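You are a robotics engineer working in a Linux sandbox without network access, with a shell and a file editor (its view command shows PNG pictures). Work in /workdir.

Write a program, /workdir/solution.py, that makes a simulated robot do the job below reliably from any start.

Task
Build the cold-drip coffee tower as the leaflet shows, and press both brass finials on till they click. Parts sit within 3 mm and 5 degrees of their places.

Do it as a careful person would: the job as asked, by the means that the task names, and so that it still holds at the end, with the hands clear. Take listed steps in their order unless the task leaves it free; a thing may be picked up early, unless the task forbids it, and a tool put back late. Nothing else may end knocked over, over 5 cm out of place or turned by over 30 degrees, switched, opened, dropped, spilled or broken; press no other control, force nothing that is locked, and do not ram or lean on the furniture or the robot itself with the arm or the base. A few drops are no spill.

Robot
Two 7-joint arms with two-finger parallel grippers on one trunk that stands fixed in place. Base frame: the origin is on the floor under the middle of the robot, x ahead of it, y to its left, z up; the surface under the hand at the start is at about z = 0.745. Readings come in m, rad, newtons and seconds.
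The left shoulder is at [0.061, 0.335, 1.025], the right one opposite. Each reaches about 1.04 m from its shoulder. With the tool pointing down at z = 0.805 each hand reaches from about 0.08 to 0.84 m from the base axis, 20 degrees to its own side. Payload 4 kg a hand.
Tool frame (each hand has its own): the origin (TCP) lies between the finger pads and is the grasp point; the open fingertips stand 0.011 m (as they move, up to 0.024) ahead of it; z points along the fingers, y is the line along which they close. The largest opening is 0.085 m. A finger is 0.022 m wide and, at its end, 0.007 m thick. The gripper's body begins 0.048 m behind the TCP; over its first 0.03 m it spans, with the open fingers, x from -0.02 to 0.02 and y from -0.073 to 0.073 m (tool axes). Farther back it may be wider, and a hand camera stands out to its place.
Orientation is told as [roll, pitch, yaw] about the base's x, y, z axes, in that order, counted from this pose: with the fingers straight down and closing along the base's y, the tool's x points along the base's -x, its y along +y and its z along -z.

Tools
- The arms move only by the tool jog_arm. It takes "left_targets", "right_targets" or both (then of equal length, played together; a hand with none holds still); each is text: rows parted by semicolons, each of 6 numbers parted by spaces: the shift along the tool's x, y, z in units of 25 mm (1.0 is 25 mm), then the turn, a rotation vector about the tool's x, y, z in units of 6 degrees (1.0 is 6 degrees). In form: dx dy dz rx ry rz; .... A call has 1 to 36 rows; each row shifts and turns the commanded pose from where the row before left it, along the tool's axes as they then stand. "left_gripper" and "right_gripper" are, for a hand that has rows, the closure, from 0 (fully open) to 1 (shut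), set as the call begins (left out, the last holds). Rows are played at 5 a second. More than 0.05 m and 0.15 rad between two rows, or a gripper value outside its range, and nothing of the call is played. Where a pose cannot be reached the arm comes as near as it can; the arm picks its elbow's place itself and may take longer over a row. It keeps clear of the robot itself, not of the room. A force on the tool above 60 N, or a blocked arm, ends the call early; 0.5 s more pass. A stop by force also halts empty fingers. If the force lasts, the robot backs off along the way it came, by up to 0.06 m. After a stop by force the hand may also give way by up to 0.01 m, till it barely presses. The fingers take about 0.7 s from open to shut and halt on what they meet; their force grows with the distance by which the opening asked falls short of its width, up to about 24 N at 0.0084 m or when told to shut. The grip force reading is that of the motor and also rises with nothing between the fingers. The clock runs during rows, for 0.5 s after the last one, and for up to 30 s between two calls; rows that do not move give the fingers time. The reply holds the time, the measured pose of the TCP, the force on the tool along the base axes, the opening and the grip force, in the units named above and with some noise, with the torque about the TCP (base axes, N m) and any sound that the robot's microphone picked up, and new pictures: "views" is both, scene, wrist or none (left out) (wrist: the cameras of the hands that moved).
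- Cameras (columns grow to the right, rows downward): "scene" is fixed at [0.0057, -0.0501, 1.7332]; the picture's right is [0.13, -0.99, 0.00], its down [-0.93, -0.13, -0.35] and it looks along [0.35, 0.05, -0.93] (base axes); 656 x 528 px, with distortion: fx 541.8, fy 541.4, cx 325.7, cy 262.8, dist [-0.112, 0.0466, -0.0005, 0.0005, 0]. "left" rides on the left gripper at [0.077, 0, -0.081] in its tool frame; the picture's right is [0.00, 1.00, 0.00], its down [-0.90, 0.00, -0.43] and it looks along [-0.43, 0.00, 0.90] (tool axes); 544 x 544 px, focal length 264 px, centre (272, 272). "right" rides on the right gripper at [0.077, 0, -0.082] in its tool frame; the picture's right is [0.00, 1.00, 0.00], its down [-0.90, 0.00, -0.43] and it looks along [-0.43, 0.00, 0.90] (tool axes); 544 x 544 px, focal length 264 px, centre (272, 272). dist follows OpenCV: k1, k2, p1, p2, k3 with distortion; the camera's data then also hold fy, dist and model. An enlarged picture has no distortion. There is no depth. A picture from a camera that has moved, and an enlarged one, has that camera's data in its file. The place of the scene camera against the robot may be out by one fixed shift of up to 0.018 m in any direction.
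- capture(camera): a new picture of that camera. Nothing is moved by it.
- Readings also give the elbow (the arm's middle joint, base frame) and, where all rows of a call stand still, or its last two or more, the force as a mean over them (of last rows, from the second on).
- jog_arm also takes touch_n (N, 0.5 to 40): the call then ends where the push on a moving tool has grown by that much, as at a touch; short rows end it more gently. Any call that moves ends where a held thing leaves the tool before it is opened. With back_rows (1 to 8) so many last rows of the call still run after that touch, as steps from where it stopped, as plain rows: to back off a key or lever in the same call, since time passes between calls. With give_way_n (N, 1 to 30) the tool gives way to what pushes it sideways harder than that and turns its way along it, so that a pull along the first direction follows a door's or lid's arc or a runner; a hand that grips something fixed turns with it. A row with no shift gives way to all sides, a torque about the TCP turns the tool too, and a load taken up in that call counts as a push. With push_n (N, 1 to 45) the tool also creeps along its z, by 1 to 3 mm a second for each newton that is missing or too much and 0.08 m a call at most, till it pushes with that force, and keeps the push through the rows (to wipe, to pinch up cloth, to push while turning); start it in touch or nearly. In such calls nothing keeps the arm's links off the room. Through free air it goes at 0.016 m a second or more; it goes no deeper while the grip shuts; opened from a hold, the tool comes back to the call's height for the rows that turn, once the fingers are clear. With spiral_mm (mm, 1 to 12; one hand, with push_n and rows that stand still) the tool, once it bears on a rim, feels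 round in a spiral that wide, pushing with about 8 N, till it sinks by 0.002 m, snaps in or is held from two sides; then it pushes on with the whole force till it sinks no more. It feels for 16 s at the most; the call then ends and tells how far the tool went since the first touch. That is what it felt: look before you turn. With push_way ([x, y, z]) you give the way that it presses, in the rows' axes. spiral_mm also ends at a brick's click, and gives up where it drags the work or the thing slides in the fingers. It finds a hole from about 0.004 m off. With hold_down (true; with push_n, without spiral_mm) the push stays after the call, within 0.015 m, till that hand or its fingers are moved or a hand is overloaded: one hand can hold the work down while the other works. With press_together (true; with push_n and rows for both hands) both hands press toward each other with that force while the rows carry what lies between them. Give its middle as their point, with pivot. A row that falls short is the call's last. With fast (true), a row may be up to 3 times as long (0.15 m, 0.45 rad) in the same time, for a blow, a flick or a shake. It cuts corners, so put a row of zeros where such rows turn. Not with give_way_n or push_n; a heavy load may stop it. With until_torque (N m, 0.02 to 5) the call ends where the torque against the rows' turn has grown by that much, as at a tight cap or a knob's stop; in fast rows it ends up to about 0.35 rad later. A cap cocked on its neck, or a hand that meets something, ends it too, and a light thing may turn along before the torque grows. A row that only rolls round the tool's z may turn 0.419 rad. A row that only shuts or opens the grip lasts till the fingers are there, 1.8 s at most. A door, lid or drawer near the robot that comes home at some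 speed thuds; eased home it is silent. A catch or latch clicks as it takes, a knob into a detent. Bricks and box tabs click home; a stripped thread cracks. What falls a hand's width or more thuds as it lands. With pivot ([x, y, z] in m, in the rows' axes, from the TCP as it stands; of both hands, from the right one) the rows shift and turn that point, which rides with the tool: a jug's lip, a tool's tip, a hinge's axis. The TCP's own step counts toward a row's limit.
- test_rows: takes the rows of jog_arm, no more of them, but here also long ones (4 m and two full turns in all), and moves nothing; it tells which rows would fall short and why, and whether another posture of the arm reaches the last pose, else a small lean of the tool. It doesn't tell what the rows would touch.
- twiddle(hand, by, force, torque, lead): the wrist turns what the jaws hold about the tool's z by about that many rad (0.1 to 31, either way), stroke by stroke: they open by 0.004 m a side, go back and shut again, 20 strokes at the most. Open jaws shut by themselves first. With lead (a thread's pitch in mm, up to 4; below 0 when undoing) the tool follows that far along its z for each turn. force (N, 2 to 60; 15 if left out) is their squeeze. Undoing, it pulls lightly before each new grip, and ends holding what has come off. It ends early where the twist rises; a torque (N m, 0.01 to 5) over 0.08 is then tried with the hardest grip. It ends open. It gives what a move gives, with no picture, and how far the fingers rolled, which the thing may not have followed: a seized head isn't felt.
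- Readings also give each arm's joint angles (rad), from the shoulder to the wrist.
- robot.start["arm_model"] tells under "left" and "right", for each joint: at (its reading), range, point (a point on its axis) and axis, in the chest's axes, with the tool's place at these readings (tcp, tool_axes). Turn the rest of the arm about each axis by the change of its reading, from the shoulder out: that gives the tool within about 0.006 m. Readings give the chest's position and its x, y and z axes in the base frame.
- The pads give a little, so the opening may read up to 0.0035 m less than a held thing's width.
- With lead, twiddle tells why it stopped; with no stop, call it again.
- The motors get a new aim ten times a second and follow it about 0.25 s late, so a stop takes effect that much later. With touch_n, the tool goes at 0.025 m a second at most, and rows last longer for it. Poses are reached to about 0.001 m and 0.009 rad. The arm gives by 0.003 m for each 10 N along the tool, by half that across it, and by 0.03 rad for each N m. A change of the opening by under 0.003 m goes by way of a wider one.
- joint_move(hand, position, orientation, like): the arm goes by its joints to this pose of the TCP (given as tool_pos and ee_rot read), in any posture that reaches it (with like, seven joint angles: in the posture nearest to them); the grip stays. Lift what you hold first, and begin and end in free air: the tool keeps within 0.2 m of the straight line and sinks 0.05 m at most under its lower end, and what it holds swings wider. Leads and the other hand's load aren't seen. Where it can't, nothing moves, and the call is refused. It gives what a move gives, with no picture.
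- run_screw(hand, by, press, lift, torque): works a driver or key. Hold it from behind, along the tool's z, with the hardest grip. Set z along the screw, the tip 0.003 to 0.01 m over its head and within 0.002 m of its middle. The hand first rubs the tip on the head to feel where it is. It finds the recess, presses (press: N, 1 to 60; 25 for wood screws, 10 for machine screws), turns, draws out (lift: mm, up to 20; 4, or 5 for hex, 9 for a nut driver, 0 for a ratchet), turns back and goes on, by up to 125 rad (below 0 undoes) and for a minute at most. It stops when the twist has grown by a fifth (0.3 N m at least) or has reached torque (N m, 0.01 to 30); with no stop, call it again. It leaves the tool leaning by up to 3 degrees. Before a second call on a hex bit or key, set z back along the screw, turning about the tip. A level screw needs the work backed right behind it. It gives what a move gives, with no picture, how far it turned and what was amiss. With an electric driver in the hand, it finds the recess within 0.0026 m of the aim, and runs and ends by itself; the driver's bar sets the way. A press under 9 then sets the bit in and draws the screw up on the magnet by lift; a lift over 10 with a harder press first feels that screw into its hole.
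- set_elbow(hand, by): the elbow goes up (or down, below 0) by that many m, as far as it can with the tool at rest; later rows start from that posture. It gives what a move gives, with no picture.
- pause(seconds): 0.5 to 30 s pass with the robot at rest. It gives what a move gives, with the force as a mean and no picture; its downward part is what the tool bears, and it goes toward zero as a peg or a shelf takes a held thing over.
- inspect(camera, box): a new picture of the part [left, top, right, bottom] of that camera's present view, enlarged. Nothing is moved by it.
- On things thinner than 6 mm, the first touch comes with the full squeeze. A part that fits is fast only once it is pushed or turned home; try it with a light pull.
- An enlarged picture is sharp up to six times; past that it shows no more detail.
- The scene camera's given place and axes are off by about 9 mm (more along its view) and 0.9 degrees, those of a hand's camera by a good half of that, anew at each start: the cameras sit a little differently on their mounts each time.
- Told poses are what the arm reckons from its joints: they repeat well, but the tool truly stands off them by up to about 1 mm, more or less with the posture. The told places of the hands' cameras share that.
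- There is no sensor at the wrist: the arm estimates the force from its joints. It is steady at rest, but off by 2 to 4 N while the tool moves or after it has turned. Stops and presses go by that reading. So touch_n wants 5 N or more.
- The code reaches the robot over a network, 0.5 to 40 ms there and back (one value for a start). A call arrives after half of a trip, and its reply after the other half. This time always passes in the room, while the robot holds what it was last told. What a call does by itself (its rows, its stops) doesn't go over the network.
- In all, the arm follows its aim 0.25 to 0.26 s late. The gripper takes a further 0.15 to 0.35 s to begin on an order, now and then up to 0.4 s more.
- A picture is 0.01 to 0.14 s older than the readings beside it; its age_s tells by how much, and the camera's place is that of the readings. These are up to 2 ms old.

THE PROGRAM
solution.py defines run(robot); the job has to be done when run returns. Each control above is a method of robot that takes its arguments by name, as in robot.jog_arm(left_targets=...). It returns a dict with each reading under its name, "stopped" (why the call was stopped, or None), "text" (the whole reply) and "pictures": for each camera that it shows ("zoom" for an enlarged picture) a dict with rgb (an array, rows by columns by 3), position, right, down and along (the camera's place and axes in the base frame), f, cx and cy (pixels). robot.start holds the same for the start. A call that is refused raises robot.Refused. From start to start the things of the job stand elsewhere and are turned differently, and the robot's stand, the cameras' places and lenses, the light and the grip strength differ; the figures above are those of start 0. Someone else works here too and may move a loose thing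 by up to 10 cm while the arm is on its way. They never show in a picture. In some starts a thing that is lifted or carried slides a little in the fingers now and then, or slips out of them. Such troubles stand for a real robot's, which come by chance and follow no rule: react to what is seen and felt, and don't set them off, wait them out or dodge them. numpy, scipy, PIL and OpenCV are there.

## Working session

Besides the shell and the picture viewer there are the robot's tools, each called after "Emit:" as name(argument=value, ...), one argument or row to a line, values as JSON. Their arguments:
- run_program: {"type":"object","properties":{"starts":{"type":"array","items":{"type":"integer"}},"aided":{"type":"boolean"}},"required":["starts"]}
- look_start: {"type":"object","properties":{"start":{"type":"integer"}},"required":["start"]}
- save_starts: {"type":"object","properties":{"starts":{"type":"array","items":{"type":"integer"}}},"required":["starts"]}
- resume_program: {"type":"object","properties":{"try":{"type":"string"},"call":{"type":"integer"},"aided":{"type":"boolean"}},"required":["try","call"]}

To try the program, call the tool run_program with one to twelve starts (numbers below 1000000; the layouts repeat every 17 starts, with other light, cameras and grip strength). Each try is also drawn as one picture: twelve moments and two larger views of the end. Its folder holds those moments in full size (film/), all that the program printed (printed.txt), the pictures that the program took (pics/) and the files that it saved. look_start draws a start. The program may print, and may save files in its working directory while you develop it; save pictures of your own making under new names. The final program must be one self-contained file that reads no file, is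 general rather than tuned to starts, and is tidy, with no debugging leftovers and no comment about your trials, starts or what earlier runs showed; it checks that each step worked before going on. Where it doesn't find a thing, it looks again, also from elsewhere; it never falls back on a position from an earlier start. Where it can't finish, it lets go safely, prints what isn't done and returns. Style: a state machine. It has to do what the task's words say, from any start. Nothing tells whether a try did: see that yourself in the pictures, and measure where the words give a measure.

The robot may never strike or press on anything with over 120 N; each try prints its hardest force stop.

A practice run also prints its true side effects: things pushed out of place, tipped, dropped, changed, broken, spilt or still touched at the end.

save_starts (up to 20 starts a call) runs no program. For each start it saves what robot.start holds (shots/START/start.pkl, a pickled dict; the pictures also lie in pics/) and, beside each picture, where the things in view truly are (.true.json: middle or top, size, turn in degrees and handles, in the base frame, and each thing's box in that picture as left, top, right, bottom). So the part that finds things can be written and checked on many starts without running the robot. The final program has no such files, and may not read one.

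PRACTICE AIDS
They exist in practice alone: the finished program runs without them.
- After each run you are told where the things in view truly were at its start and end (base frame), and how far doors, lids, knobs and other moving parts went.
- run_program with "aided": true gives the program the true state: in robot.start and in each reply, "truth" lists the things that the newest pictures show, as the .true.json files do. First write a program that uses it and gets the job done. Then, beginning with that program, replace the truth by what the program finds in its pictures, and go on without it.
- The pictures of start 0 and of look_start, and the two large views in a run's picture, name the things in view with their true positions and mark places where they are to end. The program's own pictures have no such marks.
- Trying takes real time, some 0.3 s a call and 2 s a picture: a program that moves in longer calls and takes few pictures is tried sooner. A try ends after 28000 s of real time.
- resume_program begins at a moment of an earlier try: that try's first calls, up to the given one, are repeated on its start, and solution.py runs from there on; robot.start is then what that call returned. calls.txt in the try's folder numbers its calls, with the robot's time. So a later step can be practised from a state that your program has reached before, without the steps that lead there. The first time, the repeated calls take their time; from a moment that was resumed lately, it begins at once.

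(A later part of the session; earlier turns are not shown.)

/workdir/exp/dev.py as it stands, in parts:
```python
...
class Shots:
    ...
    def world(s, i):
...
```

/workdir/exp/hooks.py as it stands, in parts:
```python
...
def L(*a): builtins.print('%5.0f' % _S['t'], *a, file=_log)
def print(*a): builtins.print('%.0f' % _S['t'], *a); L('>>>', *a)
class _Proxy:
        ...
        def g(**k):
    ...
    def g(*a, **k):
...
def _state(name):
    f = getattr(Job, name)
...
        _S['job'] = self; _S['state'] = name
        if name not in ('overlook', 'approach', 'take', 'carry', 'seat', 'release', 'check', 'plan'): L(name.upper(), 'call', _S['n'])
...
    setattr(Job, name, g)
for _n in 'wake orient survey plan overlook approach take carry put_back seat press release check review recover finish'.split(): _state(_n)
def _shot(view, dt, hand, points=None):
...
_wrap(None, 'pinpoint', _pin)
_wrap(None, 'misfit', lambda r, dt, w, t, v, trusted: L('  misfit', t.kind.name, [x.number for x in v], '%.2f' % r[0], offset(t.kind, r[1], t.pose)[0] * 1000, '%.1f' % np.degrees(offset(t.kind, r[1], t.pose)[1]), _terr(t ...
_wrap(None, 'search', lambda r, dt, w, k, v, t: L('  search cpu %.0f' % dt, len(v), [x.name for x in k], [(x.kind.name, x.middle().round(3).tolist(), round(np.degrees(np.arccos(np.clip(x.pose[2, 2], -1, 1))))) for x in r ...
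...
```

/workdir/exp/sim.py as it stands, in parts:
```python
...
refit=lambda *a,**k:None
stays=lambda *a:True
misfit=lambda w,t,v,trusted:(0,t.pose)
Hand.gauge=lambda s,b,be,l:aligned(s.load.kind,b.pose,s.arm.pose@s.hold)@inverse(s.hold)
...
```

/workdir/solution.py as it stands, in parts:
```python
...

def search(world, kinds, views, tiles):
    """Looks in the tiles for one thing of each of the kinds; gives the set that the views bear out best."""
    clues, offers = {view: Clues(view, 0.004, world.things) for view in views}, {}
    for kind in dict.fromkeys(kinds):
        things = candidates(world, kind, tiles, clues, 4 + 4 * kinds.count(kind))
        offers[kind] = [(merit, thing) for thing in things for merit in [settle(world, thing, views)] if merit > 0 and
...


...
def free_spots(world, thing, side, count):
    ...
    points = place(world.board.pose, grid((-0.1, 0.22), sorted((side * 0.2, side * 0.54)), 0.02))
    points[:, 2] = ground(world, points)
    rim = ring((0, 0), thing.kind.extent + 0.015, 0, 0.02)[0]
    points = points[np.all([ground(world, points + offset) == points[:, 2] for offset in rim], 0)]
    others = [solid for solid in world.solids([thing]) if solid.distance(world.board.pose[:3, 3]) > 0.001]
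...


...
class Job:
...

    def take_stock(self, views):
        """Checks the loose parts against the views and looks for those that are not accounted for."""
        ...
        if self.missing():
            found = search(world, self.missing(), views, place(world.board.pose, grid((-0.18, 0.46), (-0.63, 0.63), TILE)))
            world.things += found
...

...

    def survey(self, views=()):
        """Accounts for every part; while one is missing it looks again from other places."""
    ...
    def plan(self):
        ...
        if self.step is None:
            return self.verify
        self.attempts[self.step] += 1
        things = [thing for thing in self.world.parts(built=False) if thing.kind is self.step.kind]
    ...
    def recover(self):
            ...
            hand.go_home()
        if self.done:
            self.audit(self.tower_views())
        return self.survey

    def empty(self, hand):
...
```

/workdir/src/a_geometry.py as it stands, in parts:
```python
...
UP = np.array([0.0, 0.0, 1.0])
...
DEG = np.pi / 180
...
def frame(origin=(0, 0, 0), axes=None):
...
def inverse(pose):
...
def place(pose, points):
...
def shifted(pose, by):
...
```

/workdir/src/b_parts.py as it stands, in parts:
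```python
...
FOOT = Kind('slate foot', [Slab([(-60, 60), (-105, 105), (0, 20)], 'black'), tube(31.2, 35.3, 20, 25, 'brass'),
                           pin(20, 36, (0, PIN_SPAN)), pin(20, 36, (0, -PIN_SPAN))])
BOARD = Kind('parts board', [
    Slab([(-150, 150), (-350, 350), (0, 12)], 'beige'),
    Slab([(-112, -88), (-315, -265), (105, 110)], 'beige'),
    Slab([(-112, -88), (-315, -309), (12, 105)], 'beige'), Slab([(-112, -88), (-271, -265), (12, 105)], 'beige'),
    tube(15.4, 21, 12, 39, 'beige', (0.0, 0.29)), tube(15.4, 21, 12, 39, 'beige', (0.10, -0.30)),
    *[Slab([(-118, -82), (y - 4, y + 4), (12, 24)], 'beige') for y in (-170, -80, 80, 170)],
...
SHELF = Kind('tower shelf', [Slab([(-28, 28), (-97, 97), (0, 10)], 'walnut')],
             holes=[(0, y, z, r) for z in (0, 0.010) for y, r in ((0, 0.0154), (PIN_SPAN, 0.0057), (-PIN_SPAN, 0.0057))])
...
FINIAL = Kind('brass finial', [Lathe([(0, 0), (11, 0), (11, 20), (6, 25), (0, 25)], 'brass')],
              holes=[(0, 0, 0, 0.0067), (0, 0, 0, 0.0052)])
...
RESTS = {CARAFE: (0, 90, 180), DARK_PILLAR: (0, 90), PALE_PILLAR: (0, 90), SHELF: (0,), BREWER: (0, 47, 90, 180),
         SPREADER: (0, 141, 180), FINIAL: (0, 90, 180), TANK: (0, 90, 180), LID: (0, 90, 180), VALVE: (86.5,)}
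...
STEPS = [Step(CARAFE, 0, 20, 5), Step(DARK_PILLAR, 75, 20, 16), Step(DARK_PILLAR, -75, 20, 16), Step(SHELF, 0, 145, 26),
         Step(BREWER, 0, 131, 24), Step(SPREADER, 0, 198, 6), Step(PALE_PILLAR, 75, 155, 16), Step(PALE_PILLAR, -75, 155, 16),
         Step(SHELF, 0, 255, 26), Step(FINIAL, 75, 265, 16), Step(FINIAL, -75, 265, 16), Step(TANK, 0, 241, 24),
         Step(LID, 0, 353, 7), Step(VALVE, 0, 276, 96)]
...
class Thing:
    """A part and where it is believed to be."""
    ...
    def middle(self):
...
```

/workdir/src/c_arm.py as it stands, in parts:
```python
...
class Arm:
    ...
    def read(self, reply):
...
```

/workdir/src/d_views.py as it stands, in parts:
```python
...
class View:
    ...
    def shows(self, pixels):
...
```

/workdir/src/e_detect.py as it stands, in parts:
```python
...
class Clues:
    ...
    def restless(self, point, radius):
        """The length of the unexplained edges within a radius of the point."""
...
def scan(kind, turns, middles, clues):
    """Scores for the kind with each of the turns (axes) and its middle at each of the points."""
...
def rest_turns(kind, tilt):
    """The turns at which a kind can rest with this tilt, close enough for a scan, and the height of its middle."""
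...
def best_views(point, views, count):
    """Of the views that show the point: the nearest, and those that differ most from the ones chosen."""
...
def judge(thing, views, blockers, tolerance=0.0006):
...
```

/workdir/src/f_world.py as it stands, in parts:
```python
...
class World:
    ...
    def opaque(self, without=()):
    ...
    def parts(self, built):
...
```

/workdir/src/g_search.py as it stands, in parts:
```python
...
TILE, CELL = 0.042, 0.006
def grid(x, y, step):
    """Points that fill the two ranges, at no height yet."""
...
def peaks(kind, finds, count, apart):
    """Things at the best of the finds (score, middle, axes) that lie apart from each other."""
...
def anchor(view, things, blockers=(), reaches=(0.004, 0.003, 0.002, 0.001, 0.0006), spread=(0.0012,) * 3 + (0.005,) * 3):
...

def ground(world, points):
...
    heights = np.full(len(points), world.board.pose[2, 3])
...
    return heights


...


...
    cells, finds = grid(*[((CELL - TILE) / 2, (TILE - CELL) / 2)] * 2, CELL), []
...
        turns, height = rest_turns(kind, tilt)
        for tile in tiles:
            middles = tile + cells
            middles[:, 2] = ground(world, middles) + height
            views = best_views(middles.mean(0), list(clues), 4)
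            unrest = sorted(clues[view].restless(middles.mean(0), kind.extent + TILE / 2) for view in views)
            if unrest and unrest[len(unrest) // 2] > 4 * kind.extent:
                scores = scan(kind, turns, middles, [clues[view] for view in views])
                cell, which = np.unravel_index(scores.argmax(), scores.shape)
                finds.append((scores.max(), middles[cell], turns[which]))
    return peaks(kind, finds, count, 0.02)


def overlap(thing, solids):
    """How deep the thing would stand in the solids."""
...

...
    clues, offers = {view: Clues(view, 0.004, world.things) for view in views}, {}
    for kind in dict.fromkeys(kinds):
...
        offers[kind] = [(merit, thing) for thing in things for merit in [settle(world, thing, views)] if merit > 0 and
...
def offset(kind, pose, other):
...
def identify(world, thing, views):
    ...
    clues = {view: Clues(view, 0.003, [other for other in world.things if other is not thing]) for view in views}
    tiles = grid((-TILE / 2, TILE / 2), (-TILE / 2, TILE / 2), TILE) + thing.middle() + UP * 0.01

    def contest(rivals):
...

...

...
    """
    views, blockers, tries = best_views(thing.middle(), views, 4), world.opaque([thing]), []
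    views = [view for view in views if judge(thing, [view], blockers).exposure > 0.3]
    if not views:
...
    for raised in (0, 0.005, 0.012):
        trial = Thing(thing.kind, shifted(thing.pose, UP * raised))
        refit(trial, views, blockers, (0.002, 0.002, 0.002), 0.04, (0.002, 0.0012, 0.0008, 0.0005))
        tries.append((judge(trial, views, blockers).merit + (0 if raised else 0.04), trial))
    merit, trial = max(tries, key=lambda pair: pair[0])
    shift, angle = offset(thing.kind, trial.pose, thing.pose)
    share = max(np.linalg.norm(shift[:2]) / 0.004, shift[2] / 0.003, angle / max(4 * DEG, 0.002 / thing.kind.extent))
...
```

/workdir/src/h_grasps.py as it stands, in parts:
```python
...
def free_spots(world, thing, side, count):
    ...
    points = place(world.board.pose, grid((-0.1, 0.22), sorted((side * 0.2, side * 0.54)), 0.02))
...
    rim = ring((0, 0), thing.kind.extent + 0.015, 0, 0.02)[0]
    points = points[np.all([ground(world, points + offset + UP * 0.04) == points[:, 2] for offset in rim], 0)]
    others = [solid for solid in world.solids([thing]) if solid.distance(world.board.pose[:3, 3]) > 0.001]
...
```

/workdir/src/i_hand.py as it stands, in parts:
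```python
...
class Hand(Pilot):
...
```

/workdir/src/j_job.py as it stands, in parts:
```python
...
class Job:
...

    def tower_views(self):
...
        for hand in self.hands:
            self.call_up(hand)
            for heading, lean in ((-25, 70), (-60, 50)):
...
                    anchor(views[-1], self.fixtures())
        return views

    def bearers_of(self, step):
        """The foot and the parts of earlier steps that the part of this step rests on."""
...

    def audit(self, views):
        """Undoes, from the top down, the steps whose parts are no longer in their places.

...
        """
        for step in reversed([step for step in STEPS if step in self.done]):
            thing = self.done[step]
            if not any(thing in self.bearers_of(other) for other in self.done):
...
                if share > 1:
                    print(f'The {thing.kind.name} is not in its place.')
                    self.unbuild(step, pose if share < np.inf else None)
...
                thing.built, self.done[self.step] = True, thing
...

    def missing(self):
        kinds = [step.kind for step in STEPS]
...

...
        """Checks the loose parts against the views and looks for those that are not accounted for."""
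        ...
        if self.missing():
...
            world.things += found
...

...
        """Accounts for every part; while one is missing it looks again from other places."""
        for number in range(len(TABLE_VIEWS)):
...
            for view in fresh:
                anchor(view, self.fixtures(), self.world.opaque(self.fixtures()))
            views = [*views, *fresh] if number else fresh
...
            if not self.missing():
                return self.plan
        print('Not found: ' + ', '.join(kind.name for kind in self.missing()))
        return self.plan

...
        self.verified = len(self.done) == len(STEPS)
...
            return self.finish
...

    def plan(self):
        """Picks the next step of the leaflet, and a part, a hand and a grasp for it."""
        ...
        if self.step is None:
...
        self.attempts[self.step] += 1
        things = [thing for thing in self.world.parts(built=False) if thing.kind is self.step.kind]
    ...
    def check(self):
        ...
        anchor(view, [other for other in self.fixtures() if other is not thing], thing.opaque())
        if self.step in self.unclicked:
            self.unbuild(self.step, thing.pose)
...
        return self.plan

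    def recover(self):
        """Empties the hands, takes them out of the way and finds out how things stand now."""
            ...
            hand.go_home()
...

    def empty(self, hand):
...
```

```bash
cd /workdir && cat /tmp/s1.txt; python3 - <<'P'
s=open('src/g_search.py').read()
a=s.index('def ground(world, points):'); b=s.index('def overlap(thing, solids):')
s=s[:a]+'''def ground(world, points):
    """The height of the next level under each point: the table, the board, the foot or a shelf."""
    heights = np.full(len(points), world.board.pose[2, 3])
    for thing in world.things:
        if thing.kind in (BOARD, FOOT, SHELF) and thing.pose[2, 2] > 0.99:
            spans, local = thing.kind.slabs[0].spans, place(inverse(thing.pose), points)
            over = (np.abs(local[:, :2]) < spans[:2, 1]).all(1) & (local[:, 2] > spans[2, 1] - 0.002)
            heights[over] = np.maximum(heights[over], thing.pose[2, 3] + spans[2, 1])
    return heights


def all_tiles(world):
    """Places just over the table and over the shelves that cover all where a part may have come to lie."""
    tiles = [place(world.board.pose, grid((-0.18, 0.46), (-0.63, 0.63), TILE) + UP * 0.032)]
    tiles += [place(thing.pose, grid((0, 0), (-2 * TILE, 2 * TILE), TILE) + UP * 0.02) for thing in world.things if thing.kind is SHELF]
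    return np.vstack(tiles)


def candidates(world, kind, tiles, clues, count, askew=False):
    """The likeliest poses at which a part of this kind rests in one of the tiles; if askew, also propped up on one side."""
    cells, finds = grid(*[((CELL - TILE) / 2, (TILE - CELL) / 2)] * 2, CELL), []
    for tilt in {rest + lean for rest in RESTS[kind] for lean in ((-18, 0, 18) if askew else (0,)) if 0 <= rest + lean <= 180}:
        turns, height = rest_turns(kind, tilt)
        for tile in tiles:
            middles = tile + cells
            middles[:, 2] = ground(world, middles) + height
            views = best_views(middles.mean(0), list(clues), 4)
            unrest = sorted(clues[view].restless(middles.mean(0), kind.extent + TILE / 2) for view in views)
            if unrest and unrest[len(unrest) // 2] > 4 * kind.extent:
                scores = scan(kind, turns, middles, [clues[view] for view in views])
                cell, which = np.unravel_index(scores.argmax(), scores.shape)
                finds.append((scores.max(), middles[cell], turns[which]))
    return peaks(kind, finds, count, 0.02)


'''+s[b:]
s=s.replace('''def search(world, kinds, views, tiles):
    """Looks in the tiles for one thing of each of the kinds; gives the set that the views bear out best."""''','''def search(world, kinds, views, askew):
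    """Looks everywhere for one thing of each of the kinds; gives the set that the views bear out best."""''')
s=s.replace("things = candidates(world, kind, tiles, clues, 4 + 4 * kinds.count(kind))","things = candidates(world, kind, all_tiles(world), clues, 4 + 4 * kinds.count(kind) + 6 * askew, askew)")
s=s.replace("TILE) + thing.middle()\n","TILE) + thing.middle() + UP * 0.01\n")
a=s.index('def misfit(')
s=s[:a]+'''def misfit(world, thing, views, trusted):
    """How far a part is from its place in the tower, as a share of what is allowed, and the pose at which it shows.

    The share is infinite if the part is not there; a trusted one counts as there unless the views speak against it.
    """
    views, blockers, tries = best_views(thing.middle(), views, 4), world.opaque([thing]), []
    views = [view for view in views if judge(thing, [view], blockers).exposure > 0.3]
    if not views:
        return (0.0 if trusted else np.inf), thing.pose
    for raised in (0, 0.005, 0.012):
        trial = Thing(thing.kind, shifted(thing.pose, UP * raised))
        refit(trial, views, blockers, (0.002, 0.002, 0.002), 0.04, (0.002, 0.0012, 0.0008, 0.0005))
        tries.append((judge(trial, views, blockers).merit + (0 if raised else 0.04), trial))
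    merit, trial = max(tries, key=lambda pair: pair[0])
    shift, angle = offset(thing.kind, trial.pose, thing.pose)
    share = max(np.linalg.norm(shift[:2]) / 0.004, shift[2] / 0.003, angle / max(4 * DEG, 0.002 / thing.kind.extent))
    return (share if merit > (-0.08 if trusted else 0.08) else np.inf), trial.pose
'''
open('src/g_search.py','w').write(s)

s=open('src/h_grasps.py').read()
s=s.replace('''    points[:, 2] = ground(world, points)
    rim =''','''    points[:, 2] = ground(world, points + UP * 0.04)
    rim =''').replace("ground(world, points + offset) ==","ground(world, points + offset + UP * 0.04) ==")
open('src/h_grasps.py','w').write(s)

s=open('src/j_job.py').read()
a=s.index('    def audit(self, views):'); b=s.index('    def missing(self):')
s=s[:a]+'''    def audit(self, views):
        """Undoes, from the top down, the steps whose parts are no longer in their places.

        A part that was lost on its way may have fallen into its place, or nearly.
        """
        for step in reversed([step for step in STEPS if step in self.done]):
            thing = self.done[step]
            if not any(thing in self.bearers_of(other) for other in self.done):
                share, pose = misfit(self.world, thing, views, trusted=True)
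                if share > 1:
                    print(f'The {thing.kind.name} is not in its place.')
                    self.unbuild(step, pose if share < np.inf else None)
        if self.step and self.step not in self.done and self.step.kind in self.missing():
            thing = Thing(self.step.kind, self.berth(self.step).pose)
            share, pose = misfit(self.world, thing, views, trusted=False)
            if share < np.inf:
                self.world.things.append(thing)
                thing.built, self.done[self.step] = True, thing
                if share > 1 or thing.kind is FINIAL:
                    self.unbuild(self.step, pose)

'''+s[b:]
s=s.replace("    def take_stock(self, views):","    def take_stock(self, views, askew):")
s=s.replace("found = search(world, self.missing(), views, place(world.board.pose, grid((-0.18, 0.46), (-0.63, 0.63), TILE)))","found = search(world, self.missing(), views, askew)")
a=s.index('    def survey(self, views=()):'); b=s.index('    def plan(self):')
s=s[:a]+'''    def survey(self, views):
        """Accounts for every part; while one is missing it looks again from other places."""
        for number in range(len(TABLE_VIEWS)):
            fresh = self.table_views(number) if number else views
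            for view in fresh:
                anchor(view, self.fixtures(), self.world.opaque(self.fixtures()))
            views = [*views, *fresh] if number else fresh
            self.take_stock(views, askew=number > 0)
            if not self.missing():
                return self.plan
        print('Not found: ' + ', '.join(kind.name for kind in self.missing()))
        return self.plan

    def review(self):
        """Looks the tower over from both sides, and the table too if a part is not accounted for."""
        views = self.tower_views()
        self.audit(views)
        self.verified = len(self.done) == len(STEPS)
        if self.verified:
            return self.finish
        return functools.partial(self.survey, views + self.table_views(0)) if self.missing() or self.upset else self.plan

'''+s[b:]
s=s.replace("            return self.verify\n","            return self.review\n")
a=s.index('        if misfit(world, thing, [view], hidden=np.inf)'); b=s.index('    def recover(self):')
s=s[:a]+'''        if self.step in self.unclicked:
            self.unbuild(self.step, thing.pose)
        elif misfit(world, thing, [view], trusted=False)[0] > 1:
            return self.review
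        return self.plan

'''+s[b:]
s=s.replace('''        if self.done:
            self.audit(self.tower_views())
        return self.survey
''','''        return functools.partial(self.review, upset=True)
''')
s=s.replace('''    def review(self):
        """Looks the tower over from both sides, and the table too if a part is not accounted for."""''','''    def review(self, upset=False):
        """Looks the tower over from both sides; after an upset, or if a part is missing, the table too."""''').replace("self.missing() or self.upset","upset or self.missing()")
a=s.index('    def tower_views(self):'); b=s.index('    def bearers_of(self, step):')
s=s[:a]+'''    def tower_views(self):
        """Views of what is built and of the place of the present step."""
        things = [self.world.foot, *self.world.parts(built=True)]
        things += [Thing(self.step.kind, self.berth(self.step).pose)] if self.step else []
        skin, views = np.vstack([place(thing.pose, thing.kind.skin) for thing in things]), []
        for hand in self.hands:
            self.call_up(hand)
            for heading, lean in ((-25, 70), (-60, 50)):
                if hand.face((skin.min(0) + skin.max(0)) / 2, hand.arm.side * heading, lean, 0.4):
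                    views.append(hand.shoot(skin))
                    anchor(views[-1], self.fixtures())
        return views

'''+s[b:]
open('src/j_job.py','w').write(s)
s=open('exp/hooks.py').read()
s=s.replace("lambda r, dt, w, t, v, hidden: L(","lambda r, dt, w, t, v, trusted: L(").replace("check verify recover","check review recover").replace("    def g(self, *a):","    def g(self, *a, **k):").replace("return f(self, *a)","return f(self, *a, **k)")
open('exp/hooks.py','w').write(s)
s=open('exp/sim.py').read()
s=s.replace("misfit=lambda w,t,v,hidden:","misfit=lambda w,t,v,trusted:")
open('exp/sim.py','w').write(s)
P
sed -i "s/'VERIFY','FINISH'/'FINISH'/" exp/brief.sh
cat > /tmp/a.py <<'P'
exec(open('/workdir/exp/dev.py').read())
import collections
# merits in the check view: part there, and the next step's part (absent) in the same view
st=collections.defaultdict(list); ab=collections.defaultdict(list)
for run in ['014_start17','015_start21','016_start48','017_start50','017_start26','017_start24']:
  S=Shots(run)
  for i,m in enumerate(S.raw):
    if m['state']!='check' or S.raw[i-1]['state']=='check': continue
    W=S.world(i); t=W.things[m['target']]; v=S.view(i)
    anchor(v,[x for x in [W.foot,W.board]+W.parts(True) if x is not t],t.opaque())
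    sh,p=misfit(W,t,[v],True); st[t.kind.name].append('%.1f/%.2f'%(sh,judge(Thing(t.kind,p),[v],W.opaque([t])).merit))
  for i,m in enumerate(S.raw):
    if m['state']=='recover' and S.raw[i-1]['state']!='recover':
        W=S.world(i); views=[S.view(k) for k in range(i,i+4)]
        for v in views: anchor(v,[W.foot,W.board]+W.parts(True))
        step=STEPS[len(W.parts(True))]; t=Thing(step.kind,W.foot.pose@frame((0,step.across/1000,step.height/1000)))
        sh,p=misfit(W,t,views,False); ab[t.kind.name].append('%.1f/%.2f'%(sh,judge(Thing(t.kind,p),views,W.opaque([t])).merit))
for k in st: print(k,' '.join(st[k]))
print(dict(ab))
P
OMP_NUM_THREADS=1 python3 /tmp/a.py
```

```text
   SHORT right
   SHORT right
The tower is built and both finials clicked.
layout 9 robot 689 s calls 348 cpu 141 parts 14
     finial r (75.0, True) 11.4 -177/14>90/75  t3
     tank r (82.5, True) 7.5 157/7>59/82  t3
     escape right in carry from [ 0.71 -0.45  0.82] 157/7
        onward [0.12 0.13 0.02 0.12] q [-0.4  1.2  0.8 -0.8 -1.4  2.5 -0.9]
     rod r (45.0, False) 7.0 135/45>75/45  t6
The tower is built and both finials clicked.
layout 16 robot 740 s calls 384 cpu 122 parts 14
     finial r (97.5, False) 14.8 -135/13>90/97  t3
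     tank r (82.5, True) 11.0 95/7>119/82  t2
     lid r (60.0, False) 9.3 176/45>105/59  t5
     escape right in overlook from [ 0.48 -0.03  1.06] 119/82
        onward [0.08 0.14 0.24 0.12] q [ 2.2 -0.2  2.   1.7 -0.8  1.   1.1]
carafe 0.2/0.13 0.2/0.28 0.5/0.05 0.4/0.28 0.3/0.14 0.4/0.10
long dark pillar 0.4/0.39 0.2/0.37 0.6/0.35 0.3/0.45 0.5/0.29 0.1/0.35 0.2/0.28 0.1/0.34 0.7/0.38 0.2/0.36 0.3/0.26 0.3/0.23
tower shelf 0.3/0.44 0.5/0.43 0.5/0.43 0.5/0.44 0.1/0.37 0.3/0.39 0.5/0.46 0.5/0.48 0.4/0.43 0.6/0.44 0.4/0.42 0.7/0.35
short brew cylinder 0.3/0.29 0.2/0.35 0.7/0.26 0.4/0.38 0.2/0.21 0.6/0.16
drip spreader 0.2/0.37 0.3/0.48 0.4/0.37 0.2/0.50 0.2/0.44 0.3/0.37
short pale pillar 0.7/0.32 0.7/0.41 0.4/0.30 0.6/0.36 0.3/0.22 0.9/0.32 0.2/0.36 0.1/0.38 0.4/0.31 0.7/0.39 0.4/0.25 0.4/0.36
brass finial 0.4/0.51 0.2/0.42 0.2/0.50 0.2/0.44 0.5/0.47 0.1/0.51 0.3/0.54 0.0/0.18 0.2/0.53 0.2/0.44 0.2/0.50
tall water tank 0.3/0.22 0.4/0.21 0.7/0.04 0.3/0.21 0.6/0.08
tank lid 0.2/0.43 0.2/0.52 0.3/0.47 0.4/0.53 0.4/0.34
drip valve rod 0.4/0.03 0.2/0.32 0.5/-0.09 0.8/0.14 0.5/0.00
{'tall water tank': ['inf/-0.52', 'inf/-0.50'], 'drip spreader': ['inf/-0.02'], 'brass finial': ['inf/-0.38', 'inf/-0.39', 'inf/-0.38', 'inf/-0.37']}
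```

```bash
cd /workdir && ls && wc -l src/*.py exp/*.py && cat build.sh
```

```text
build.sh
exp
log.txt
mont.py
pics
runs
shots
solution.py
src
start0
truthlib.py
   160 src/a_geometry.py
   152 src/b_parts.py
   182 src/c_arm.py
   217 src/d_views.py
   248 src/e_detect.py
   196 src/f_world.py
   287 src/g_search.py
   204 src/h_grasps.py
   128 src/i_hand.py
   424 src/j_job.py
    16 exp/acc.py
    18 exp/aid.py
    55 exp/asm1.py
    62 exp/asm2.py
    31 exp/base0.py
    18 exp/calib.py
    10 exp/close.py
     7 exp/data.py
    47 exp/dev.py
    60 exp/dims.py
    47 exp/dims2.py
    11 exp/finger.py
    47 exp/gather.py
    40 exp/gather2.py
   611 exp/gather_v1.py
    13 exp/gauges.py
    85 exp/hooks.py
    15 exp/idents.py
    31 exp/iktest.py
    29 exp/jm.py
    19 exp/misfits.py
    17 exp/ortho.py
    28 exp/plantest.py
    24 exp/sets.py
   108 exp/sim.py
    10 exp/slides.py
  3657 total
#!/bin/bash
# usage: build.sh [extra files]  -> solution.py
cat src/*.py "$@" > solution.py
```

```bash
cd /workdir && cat src/j_job.py
```

```text
# ---------------------------------------------------------------- the job

# Views of the table, round by round, for the left arm (the right one's mirror them):
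# the target's place from the board's middle, then heading, lean and distance.
TABLE_VIEWS = [
    [(0.02, 0.42, 0, 0, 0.46), (0.05, 0.36, 0, 40, 0.46), (0.02, 0.22, 0, 10, 0.46), (0.05, 0.10, -30, 30, 0.46)],
    [(0.25, 0.45, 0, 20, 0.42), (0.22, 0.15, -60, 30, 0.42), (-0.08, 0.48, 45, 10, 0.36), (-0.08, 0.16, -90, 10, 0.36)],
    [(0.12, 0.52, -45, 0, 0.34), (0.14, 0.28, -90, 20, 0.34), (-0.1, 0.32, -60, 0, 0.34), (0.0, 0.06, -120, 20, 0.38)]]
FOOT_VIEWS = [(-30, 40, 0.33), (-105, 30, 0.31), (-120, 0, 0.29), (30, 10, 0.29)]
# Where a part that does not go in is tried next: across and along the fingers' closing line.
FEELERS = [(0, 0), (0, 0), (0.0018, 0), (-0.0018, 0), (0, 0.0018), (0, -0.0018), (0.0035, 0), (-0.0035, 0)]
MOST_SETBACKS, MOST_ATTEMPTS = 14, 9


class Job:
    """The state machine. Each state is a method that gives the next state; a Setback leads to recover."""

    def __init__(self, robot):
        self.robot = robot
        left, right = Arm(robot, 'left'), Arm(robot, 'right')
        self.hands = [Hand(left, right), Hand(right, left)]
        self.world = self.transfer = self.step = self.bearers = None
        self.done, self.barred, self.attempts = {}, set(), dict.fromkeys(STEPS, 0)
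        self.unclicked, self.setbacks, self.verified = set(), 0, False

    def run(self):
        state = self.wake
        while state:
            try:
                state = state()
            except (Setback, self.robot.Refused) as trouble:
                print(f'Setback: {trouble}')
                self.setbacks += 1
                state = self.recover if self.setbacks <= MOST_SETBACKS else self.finish

    # ---- helpers

    def berth(self, step):
        return Berth(self.world.foot.pose @ frame((0, step.across / 1000, step.height / 1000)), step.depth / 1000)

    def source(self, thing):
        """The berth from which a loose thing is taken; in the stand and in the tower it has a way to rise."""
        depths = [step.depth / 1000 for step in STEPS if step.kind is thing.kind and
                  (np.linalg.norm(thing.pose[:3, 3] - self.berth(step).pose[:3, 3]) < step.depth / 1000 + 0.01 or
                   (step.kind is VALVE and thing.pose[2, 2] > 0.9))]
        return Berth(thing.pose, max(depths, default=0.015))

    def fixtures(self):
        return [self.world.foot, self.world.board] + self.world.parts(built=True)

    def call_up(self, hand):
        """Clears the way for one hand by sending the other home."""
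        for other in self.hands:
            if other is not hand:
                other.go_home()

    def tour(self, hand, stops, radius):
        """Views from each stop (target, heading, lean, distance) that the hand can get to."""
        self.call_up(hand)
        return [hand.shoot(ring(target[:2], radius, target[2], 0.05)[0])
                for target, heading, lean, distance in stops if hand.face(target, hand.arm.side * heading, lean, distance)]

    def table_views(self, turn_number):
        views = []
        for hand in self.hands:
            stops = [(place(self.world.board.pose, (x, hand.arm.side * y, 0.015)), *wish) for x, y, *wish in TABLE_VIEWS[turn_number]]
            views += self.tour(hand, stops, 0.29)
        return views

    def tower_views(self):
        """Views of what is built and of the place of the present step."""
        things = [self.world.foot, *self.world.parts(built=True)]
        things += [Thing(self.step.kind, self.berth(self.step).pose)] if self.step else []
        skin, views = np.vstack([place(thing.pose, thing.kind.skin) for thing in things]), []
        for hand in self.hands:
            self.call_up(hand)
            for heading, lean in ((-25, 70), (-60, 50)):
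                if hand.face((skin.min(0) + skin.max(0)) / 2, hand.arm.side * heading, lean, 0.4):
                    views.append(hand.shoot(skin))
                    anchor(views[-1], self.fixtures())
        return views

    def bearers_of(self, step):
        """The foot and the parts of earlier steps that the part of this step rests on."""
        thing = Thing(step.kind, self.berth(step).pose)
        earlier = [self.world.foot] + [self.done[other] for other in STEPS[:STEPS.index(step)] if other in self.done]
        return [lower for lower in earlier if overlap(thing, lower.solids()) > -0.002]

    def unbuild(self, step, pose=None):
        """Marks a step as not done; its part counts as loose at the pose, or else as lost."""
        thing = self.done.pop(step)
        thing.built = False
        if pose is None:
            self.world.things.remove(thing)
        else:
            thing.pose = pose

    def audit(self, views):
        """Undoes, from the top down, the steps whose parts are no longer in their places.

        A part that was lost on its way may have fallen into its place, or nearly.
        """
        for step in reversed([step for step in STEPS if step in self.done]):
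            thing = self.done[step]
            if not any(thing in self.bearers_of(other) for other in self.done):
                share, pose = misfit(self.world, thing, views, trusted=True)
                if share > 1:
                    print(f'The {thing.kind.name} is not in its place.')
                    self.unbuild(step, pose if share < np.inf else None)
        if self.step and self.step not in self.done and self.step.kind in self.missing():
            thing = Thing(self.step.kind, self.berth(self.step).pose)
            share, pose = misfit(self.world, thing, views, trusted=False)
            if share < np.inf:
                self.world.things.append(thing)
                thing.built, self.done[self.step] = True, thing
                if share > 1 or thing.kind is FINIAL:
                    self.unbuild(self.step, pose)

    def missing(self):
        kinds = [step.kind for step in STEPS]
        for thing in self.world.things[3:]:
            kinds.remove(thing.kind)
        return kinds

    def take_stock(self, views, askew):
        """Checks the loose parts against the views and looks for those that are not accounted for."""
        world = self.world
        for thing in world.parts(built=False):
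            if not stays(world, thing, views):
                world.things.remove(thing)
        for kind, at in STOCK:
            thing = Thing(kind, world.board.pose @ frame(at))
            if kind in self.missing() and all(np.linalg.norm(thing.middle() - other.middle()) > 0.02 for other in world.things):
                if pinpoint(world, thing, best_views(thing.middle(), views, 5)).merit > 0.05:
                    world.things.append(thing)
        if self.missing():
            found = search(world, self.missing(), views, askew)
            world.things += found
            for thing in found:
                polish(world, thing, views)
                pinpoint(world, thing, best_views(thing.middle(), views, 5))

    # ---- states

    def wake(self):
        """Brings both arms to the home posture, over everything on the table."""
        for hand in self.hands:
            arm = hand.arm
            arm.move([shifted(arm.aim, UP * max(0.0, 1.12 - arm.aim[2, 3]))], rest=0)
            arm.swing(HOME_JOINTS)
            arm.move([shifted(arm.home, 0.04 * min(self.setbacks, 3) * np.array([(-1) ** self.setbacks, -arm.side, 1]))])
        return self.orient

    def orient(self):
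        """Finds the foot, the board and the leaflet, and learns how the cameras sit on their mounts."""
        for hand in self.hands:
            hand.study_fingers()
        first = [hand.shoot() for hand in self.hands]
        world = find_fixtures(first)
        views, feet = [], []
        for hand in self.hands:
            hand.world = world
        for hand, view in zip(self.hands, first):
            stops = [(place(world.board.pose, (x, hand.arm.side * y, 0.015)), *wish) for x, y, *wish in TABLE_VIEWS[0]]
            own = [view] + self.tour(hand, stops, 0.29)
            calibrate(hand.lens, own, world)
            refit(world.leaflet, first + views + own, (), (0.03, 0.03, 0.001), (0.001, 0.001, 0.2), (0.02, 0.012, 0.008, 0.005, 0.003))
            close = self.tour(hand, [(world.foot.middle(), *wish) for wish in FOOT_VIEWS], 0.15)
            foot, support = calibrate(hand.lens, own + close, world)
            if support < 0.4 or len(close) < 2:
                raise Setback(f'the {hand.arm.name} camera does not show the foot clearly')
            views += own
            feet.append(foot)
        world.foot.pose = between(*feet, [0.5])[0]
        world.board.pose = frame((*world.board.pose[:2, 3], world.foot.pose[2, 3] - 0.012), world.foot.pose[:3, :3])
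        refit(world.board, views, world.foot.opaque(), (0.01, 0.01, 0.0002), (1e-4, 1e-4, 0.03), (0.008, 0.005, 0.003, 0.002, 0.001))
        self.world = world
        return functools.partial(self.survey, views)

    def survey(self, views):
        """Accounts for every part; while one is missing it looks again from other places."""
        for number in range(len(TABLE_VIEWS)):
            fresh = self.table_views(number) if number else views
            for view in fresh:
                anchor(view, self.fixtures(), self.world.opaque(self.fixtures()))
            views = [*views, *fresh] if number else fresh
            self.take_stock(views, askew=number > 0)
            if not self.missing():
                return self.plan
        print('Not found: ' + ', '.join(kind.name for kind in self.missing()))
        return self.plan

    def review(self, upset=False):
        """Looks the tower over from both sides; after an upset, or if a part is missing, the table too."""
        views = self.tower_views()
        self.audit(views)
        self.verified = len(self.done) == len(STEPS)
        if self.verified:
            return self.finish
        return functools.partial(self.survey, views + self.table_views(0)) if upset or self.missing() else self.plan

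    def plan(self):
        """Picks the next step of the leaflet, and a part, a hand and a grasp for it."""
        self.step = next((step for step in STEPS if step not in self.done), None)
        if self.step is None:
            return self.review
        self.attempts[self.step] += 1
        things = [thing for thing in self.world.parts(built=False) if thing.kind is self.step.kind]
        if not things or self.attempts[self.step] > MOST_ATTEMPTS:
            return self.finish
        goal = self.berth(self.step)
        things.sort(key=lambda thing: np.linalg.norm(thing.pose[:3, 3] - goal.pose[:3, 3]))
        if np.linalg.norm(things[0].pose[:3, 3] - goal.pose[:3, 3]) < 0.05:
            things = things[:1]
        self.transfer = cheapest_transfer(((Site(hand, thing, self.source(thing)), Site(hand, thing, goal))
                                           for thing in things for hand in self.hands), barred=self.barred)
        self.bearers = self.bearers_of(self.step)
        for thing in things:
            if self.transfer is None:
                self.transfer, self.bearers = detour(self.hands, thing, self.source(thing), goal, self.barred), []
        if self.transfer is None:
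            self.barred.clear()
            raise Setback(f'no grasp reaches the {self.step.kind.name}')
        return self.overlook

    def overlook(self):
        """Looks at the part and its neighbours from above before the hand goes down among them."""
        world, transfer = self.world, self.transfer
        hand, thing, ahead = transfer.hand, transfer.thing, transfer.take[:3, 2] + 0.01 * transfer.take[:3, 0]
        self.call_up(hand)
        hand.arm.grip(WIDEST, 1)
        if not hand.face(thing.middle(), np.degrees(np.arctan2(ahead[1], ahead[0])), 20, 0.26, thing):
            return functools.partial(self.approach, [])
        wide = hand.shoot(ring(thing.middle()[:2], 0.24, thing.middle()[2], 0.05)[0])
        anchor(wide, self.fixtures(), world.opaque(self.fixtures()))
        for other in world.parts(built=False):
            if other is not thing and np.linalg.norm(other.middle() - thing.middle()) < 0.3 and not stays(world, other, [wide]):
                if not stays(world, other, [hand.shoot(cube(other.middle(), other.kind.extent + 0.01))]):
                    raise Setback(f'the {other.kind.name} is no longer where it was')
        close = hand.shoot(cube(thing.middle(), thing.kind.extent + 0.012))
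        close.drift = wide.drift
        return functools.partial(self.approach, [close]) if self.confirm([close]) else self.plan

    def confirm(self, views):
        """Finds the part in the views; True if the planned grasp still suits it."""
        transfer = self.transfer
        thing = transfer.thing
        if identify(self.world, thing, views) < -0.03:
            self.world.things.remove(thing)
            raise Setback(f'the {thing.kind.name} is no longer where it was')
        pinpoint(self.world, thing, views[-1:])
        thing.pose = aligned(thing.kind, thing.pose, transfer.source.pose)
        shift, angle = offset(thing.kind, thing.pose, transfer.source.pose)
        return max(np.linalg.norm(shift[:2]) / 0.005, abs(shift[2]) / 0.002, angle / (6 * DEG)) < max(1, self.attempts[self.step] / 3)

    def approach(self, views):
        """Brings the open hand just short of the part and looks once more."""
        transfer = self.transfer
        hand, thing = transfer.hand, transfer.thing
        hand.arm.grip(gape(thing.kind), 1)
        lifted = shifted(transfer.take, UP * (transfer.source.depth + HOVER))
        if not hand.travel(standoff(transfer.take), [transfer.take, lifted]):
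            self.barred.add((hand, thing, transfer.grasp.attitude))
            return self.plan
        view, seen = hand.shoot(cube(thing.middle(), thing.kind.extent + 0.012)), Thing(thing.kind, thing.pose)
        refit(seen, [view], self.world.opaque([thing]), (0.003, 0.003, 0.0005), 1e-3, (0.003, 0.002, 0.001, 0.0006))
        view.drift = frame((thing.middle() - seen.middle()) * bool(views))
        if not self.confirm([*views, view]):
            return self.plan
        return functools.partial(self.take, inverse(view.drift) @ thing.pose)

    def take(self, pose):
        """Grips the part, which stands at this pose for the arm, and lifts it free."""
        transfer = self.transfer
        hand, thing, arm = transfer.hand, transfer.thing, transfer.hand.arm
        take = pose @ inverse(transfer.source.pose) @ transfer.take
        arrived = arm.move([standoff(take), take], step=0.012, touch_n=12) and arm.grip(0, 5)
        if not arrived or not hand.holds(thing.kind):
            self.barred.add((hand, thing, transfer.grasp.attitude))
            arm.grip(gape(thing.kind))
            arm.move([standoff(arm.aim)], step=0.012)
            raise Setback(f'the fingers did not close on the {thing.kind.name}')
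        hand.load, hand.hold = thing, inverse(arm.pose) @ pose
        hand.hold[1, 3] -= place(hand.hold, UP * WAISTS[thing.kind].best / 1000)[1]
        transfer.source, transfer.take = Berth(thing.pose, transfer.source.depth), take
        if not arm.move([shifted(take, UP * (transfer.source.depth + HOVER))], step=0.012) or not hand.holds(thing.kind):
            raise Setback(f'the {thing.kind.name} slipped out of the fingers')
        return self.carry

    def carry(self):
        """Carries the part to a place over its berth; if there is no way, it is put back."""
        transfer = self.transfer
        hand = transfer.hand
        if not hand.travel(shifted(transfer.leave, UP * (transfer.goal.depth + HOVER)), [transfer.leave]):
            if transfer.goal is transfer.source:
                raise Setback(f'no way leads on with the {transfer.thing.kind.name}')
            return self.put_back
        return self.seat

    def put_back(self):
        """Makes the place that the part came from its goal."""
        transfer = self.transfer
        hand, thing = transfer.hand, transfer.thing
        self.barred.add((hand, thing, transfer.grasp.attitude))
        transfer.leave = aligned(thing.kind, transfer.source.pose, transfer.take @ hand.hold) @ inverse(hand.hold)
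        transfer.goal, self.bearers = transfer.source, []
        return self.carry

    def seat(self):
        """Lowers the part into its berth by sight and touch; where it catches, it is lifted and tried a little aside."""
        transfer = self.transfer
        hand, arm, goal, kind = transfer.hand, transfer.hand.arm, transfer.goal, transfer.thing.kind
        turned = angle_between(transfer.source.pose[:3, 2], UP) > 0.1 or angle_between(goal.pose[:3, 2], UP) > 0.1
        hover, clicks = UP * (goal.depth + HOVER), arm.clicks
        for number, feeler in enumerate(FEELERS):
            seated = hand.gauge(goal, self.bearers, 0.005 if turned and not number else 0.002)
            distance, angle = gap(shifted(seated, hover), arm.aim)
            if distance > 0.012 or angle > 8 * DEG:
                if not hand.fits(seated) or not hand.travel(shifted(seated, hover), [seated]):
                    break
                seated = hand.gauge(goal, self.bearers, 0.002)
            left = self.lower(seated, *feeler)
            if self.bearers and left < min(0.008, goal.depth / 2) + 0.0004 * number:
                return functools.partial(self.press, clicks) if kind is FINIAL else self.release
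            if not self.bearers and (left < 0.006 or number > 1):
                return self.release
            arm.move([shifted(arm.aim, UP * max(0.01, goal.depth + HOVER - left))], step=0.004)
        if goal is transfer.source:
            raise Setback(f'the {kind.name} cannot be put back')
        return self.put_back

    def lower(self, seated, across, along):
        """Goes down until the part touches, with a last look just over the berth; gives the height that is left."""
        hand, goal = self.transfer.hand, self.transfer.goal
        arm, ready = hand.arm, UP * (goal.depth + 0.004)
        if arm.move([shifted(seated, ready)], step=0.008, swing=0.04, touch_n=8):
            lag = arm.aim[:3, 3] - arm.pose[:3, 3]
            seated = hand.gauge(goal, self.bearers, 0.0005)
            closing = unit(seated[:3, 1] * (1, 1, 0))
            aim = shifted(seated, lag + along * closing + across * np.cross(closing, UP))
            if arm.move([shifted(aim, ready)], step=0.004, swing=0.04, rest=1, touch_n=8):
                arm.move([shifted(aim, -UP * 0.02)], step=0.002 if hand.load.kind is VALVE else 0.001, rest=0, touch_n=6)
        hand.expect_load()
        return arm.pose[2, 3] - seated[2, 3]

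    def press(self, clicks):
        """Presses the finial on until it clicks."""
        arm = self.transfer.hand.arm
        for force in (12, 16, 20):
            if arm.clicks == clicks:
                arm.play([arm.aim] * 6, push_n=force, push_way=(-arm.aim[2, :3]).tolist())
        if arm.clicks == clicks:
            self.unclicked.add(self.step)
        else:
            self.unclicked.discard(self.step)
        arm.play([arm.aim] * 2)
        return self.release

    def release(self):
        """Opens the fingers and draws the hand back."""
        transfer = self.transfer
        hand, thing = transfer.hand, transfer.thing
        hand.arm.grip(gape(thing.kind))
        hand.load, thing.pose = None, transfer.goal.pose
        hand.arm.move([standoff(hand.arm.aim)], step=0.012)
        if not self.bearers:
            return self.recover if transfer.goal is transfer.source else self.plan
        thing.built, self.done[self.step] = True, thing
        return self.check

    def check(self):
        """Looks whether the part that was just left sits in its place; in doubt, also from the sides."""
        world, hand, thing = self.world, self.transfer.hand, self.transfer.thing
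        view = hand.shoot(cube(thing.middle(), thing.kind.extent + 0.03))
        anchor(view, [other for other in self.fixtures() if other is not thing], thing.opaque())
        if self.step in self.unclicked:
            self.unbuild(self.step, thing.pose)
        elif misfit(world, thing, [view], trusted=False)[0] > 1:
            return self.review
        return self.plan

    def recover(self):
        """Empties the hands, takes them out of the way and finds out how things stand now."""
        if self.world is None:
            return self.wake
        for hand in self.hands:
            if hand.load is not None and hand.holds(hand.load.kind) and self.transfer.goal is not self.transfer.source:
                return self.put_back
            self.empty(hand)
        for hand in self.hands:
            hand.go_home()
        return functools.partial(self.review, upset=True)

    def empty(self, hand):
        """Opens the hand; a part that it still holds is first lowered until it rests."""
        thing, arm = hand.load, hand.arm
        if thing is not None:
            if arm.opening > 0.003:
                arm.move([shifted(arm.aim, UP * (TABLE_HEIGHT - arm.aim[2, 3]))], step=0.003, touch_n=6)
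            arm.grip(gape(thing.kind))
            arm.move([shifted(arm.aim, UP * 0.03 - 0.03 * arm.aim[:3, 2])], step=0.01, touch_n=12)
            self.world.things.remove(thing)
            hand.load = None

    def finish(self):
        """Lets go, takes the hands clear and tells how the job stands."""
        for hand in self.hands if self.world else ():
            try:
                self.empty(hand)
                hand.go_home()
            except (Setback, self.robot.Refused) as trouble:
                print(f'The {hand.arm.name} hand did not get home: {trouble}')
        undone = [step.kind.name for step in STEPS if step not in self.done]
        if undone:
            print('Not done: ' + ', '.join(undone))
        else:
            print('The tower is built and both finials clicked.' if self.verified else 'The tower is built, but not checked.')
        return None


def run(robot):
    Job(robot).run()
```

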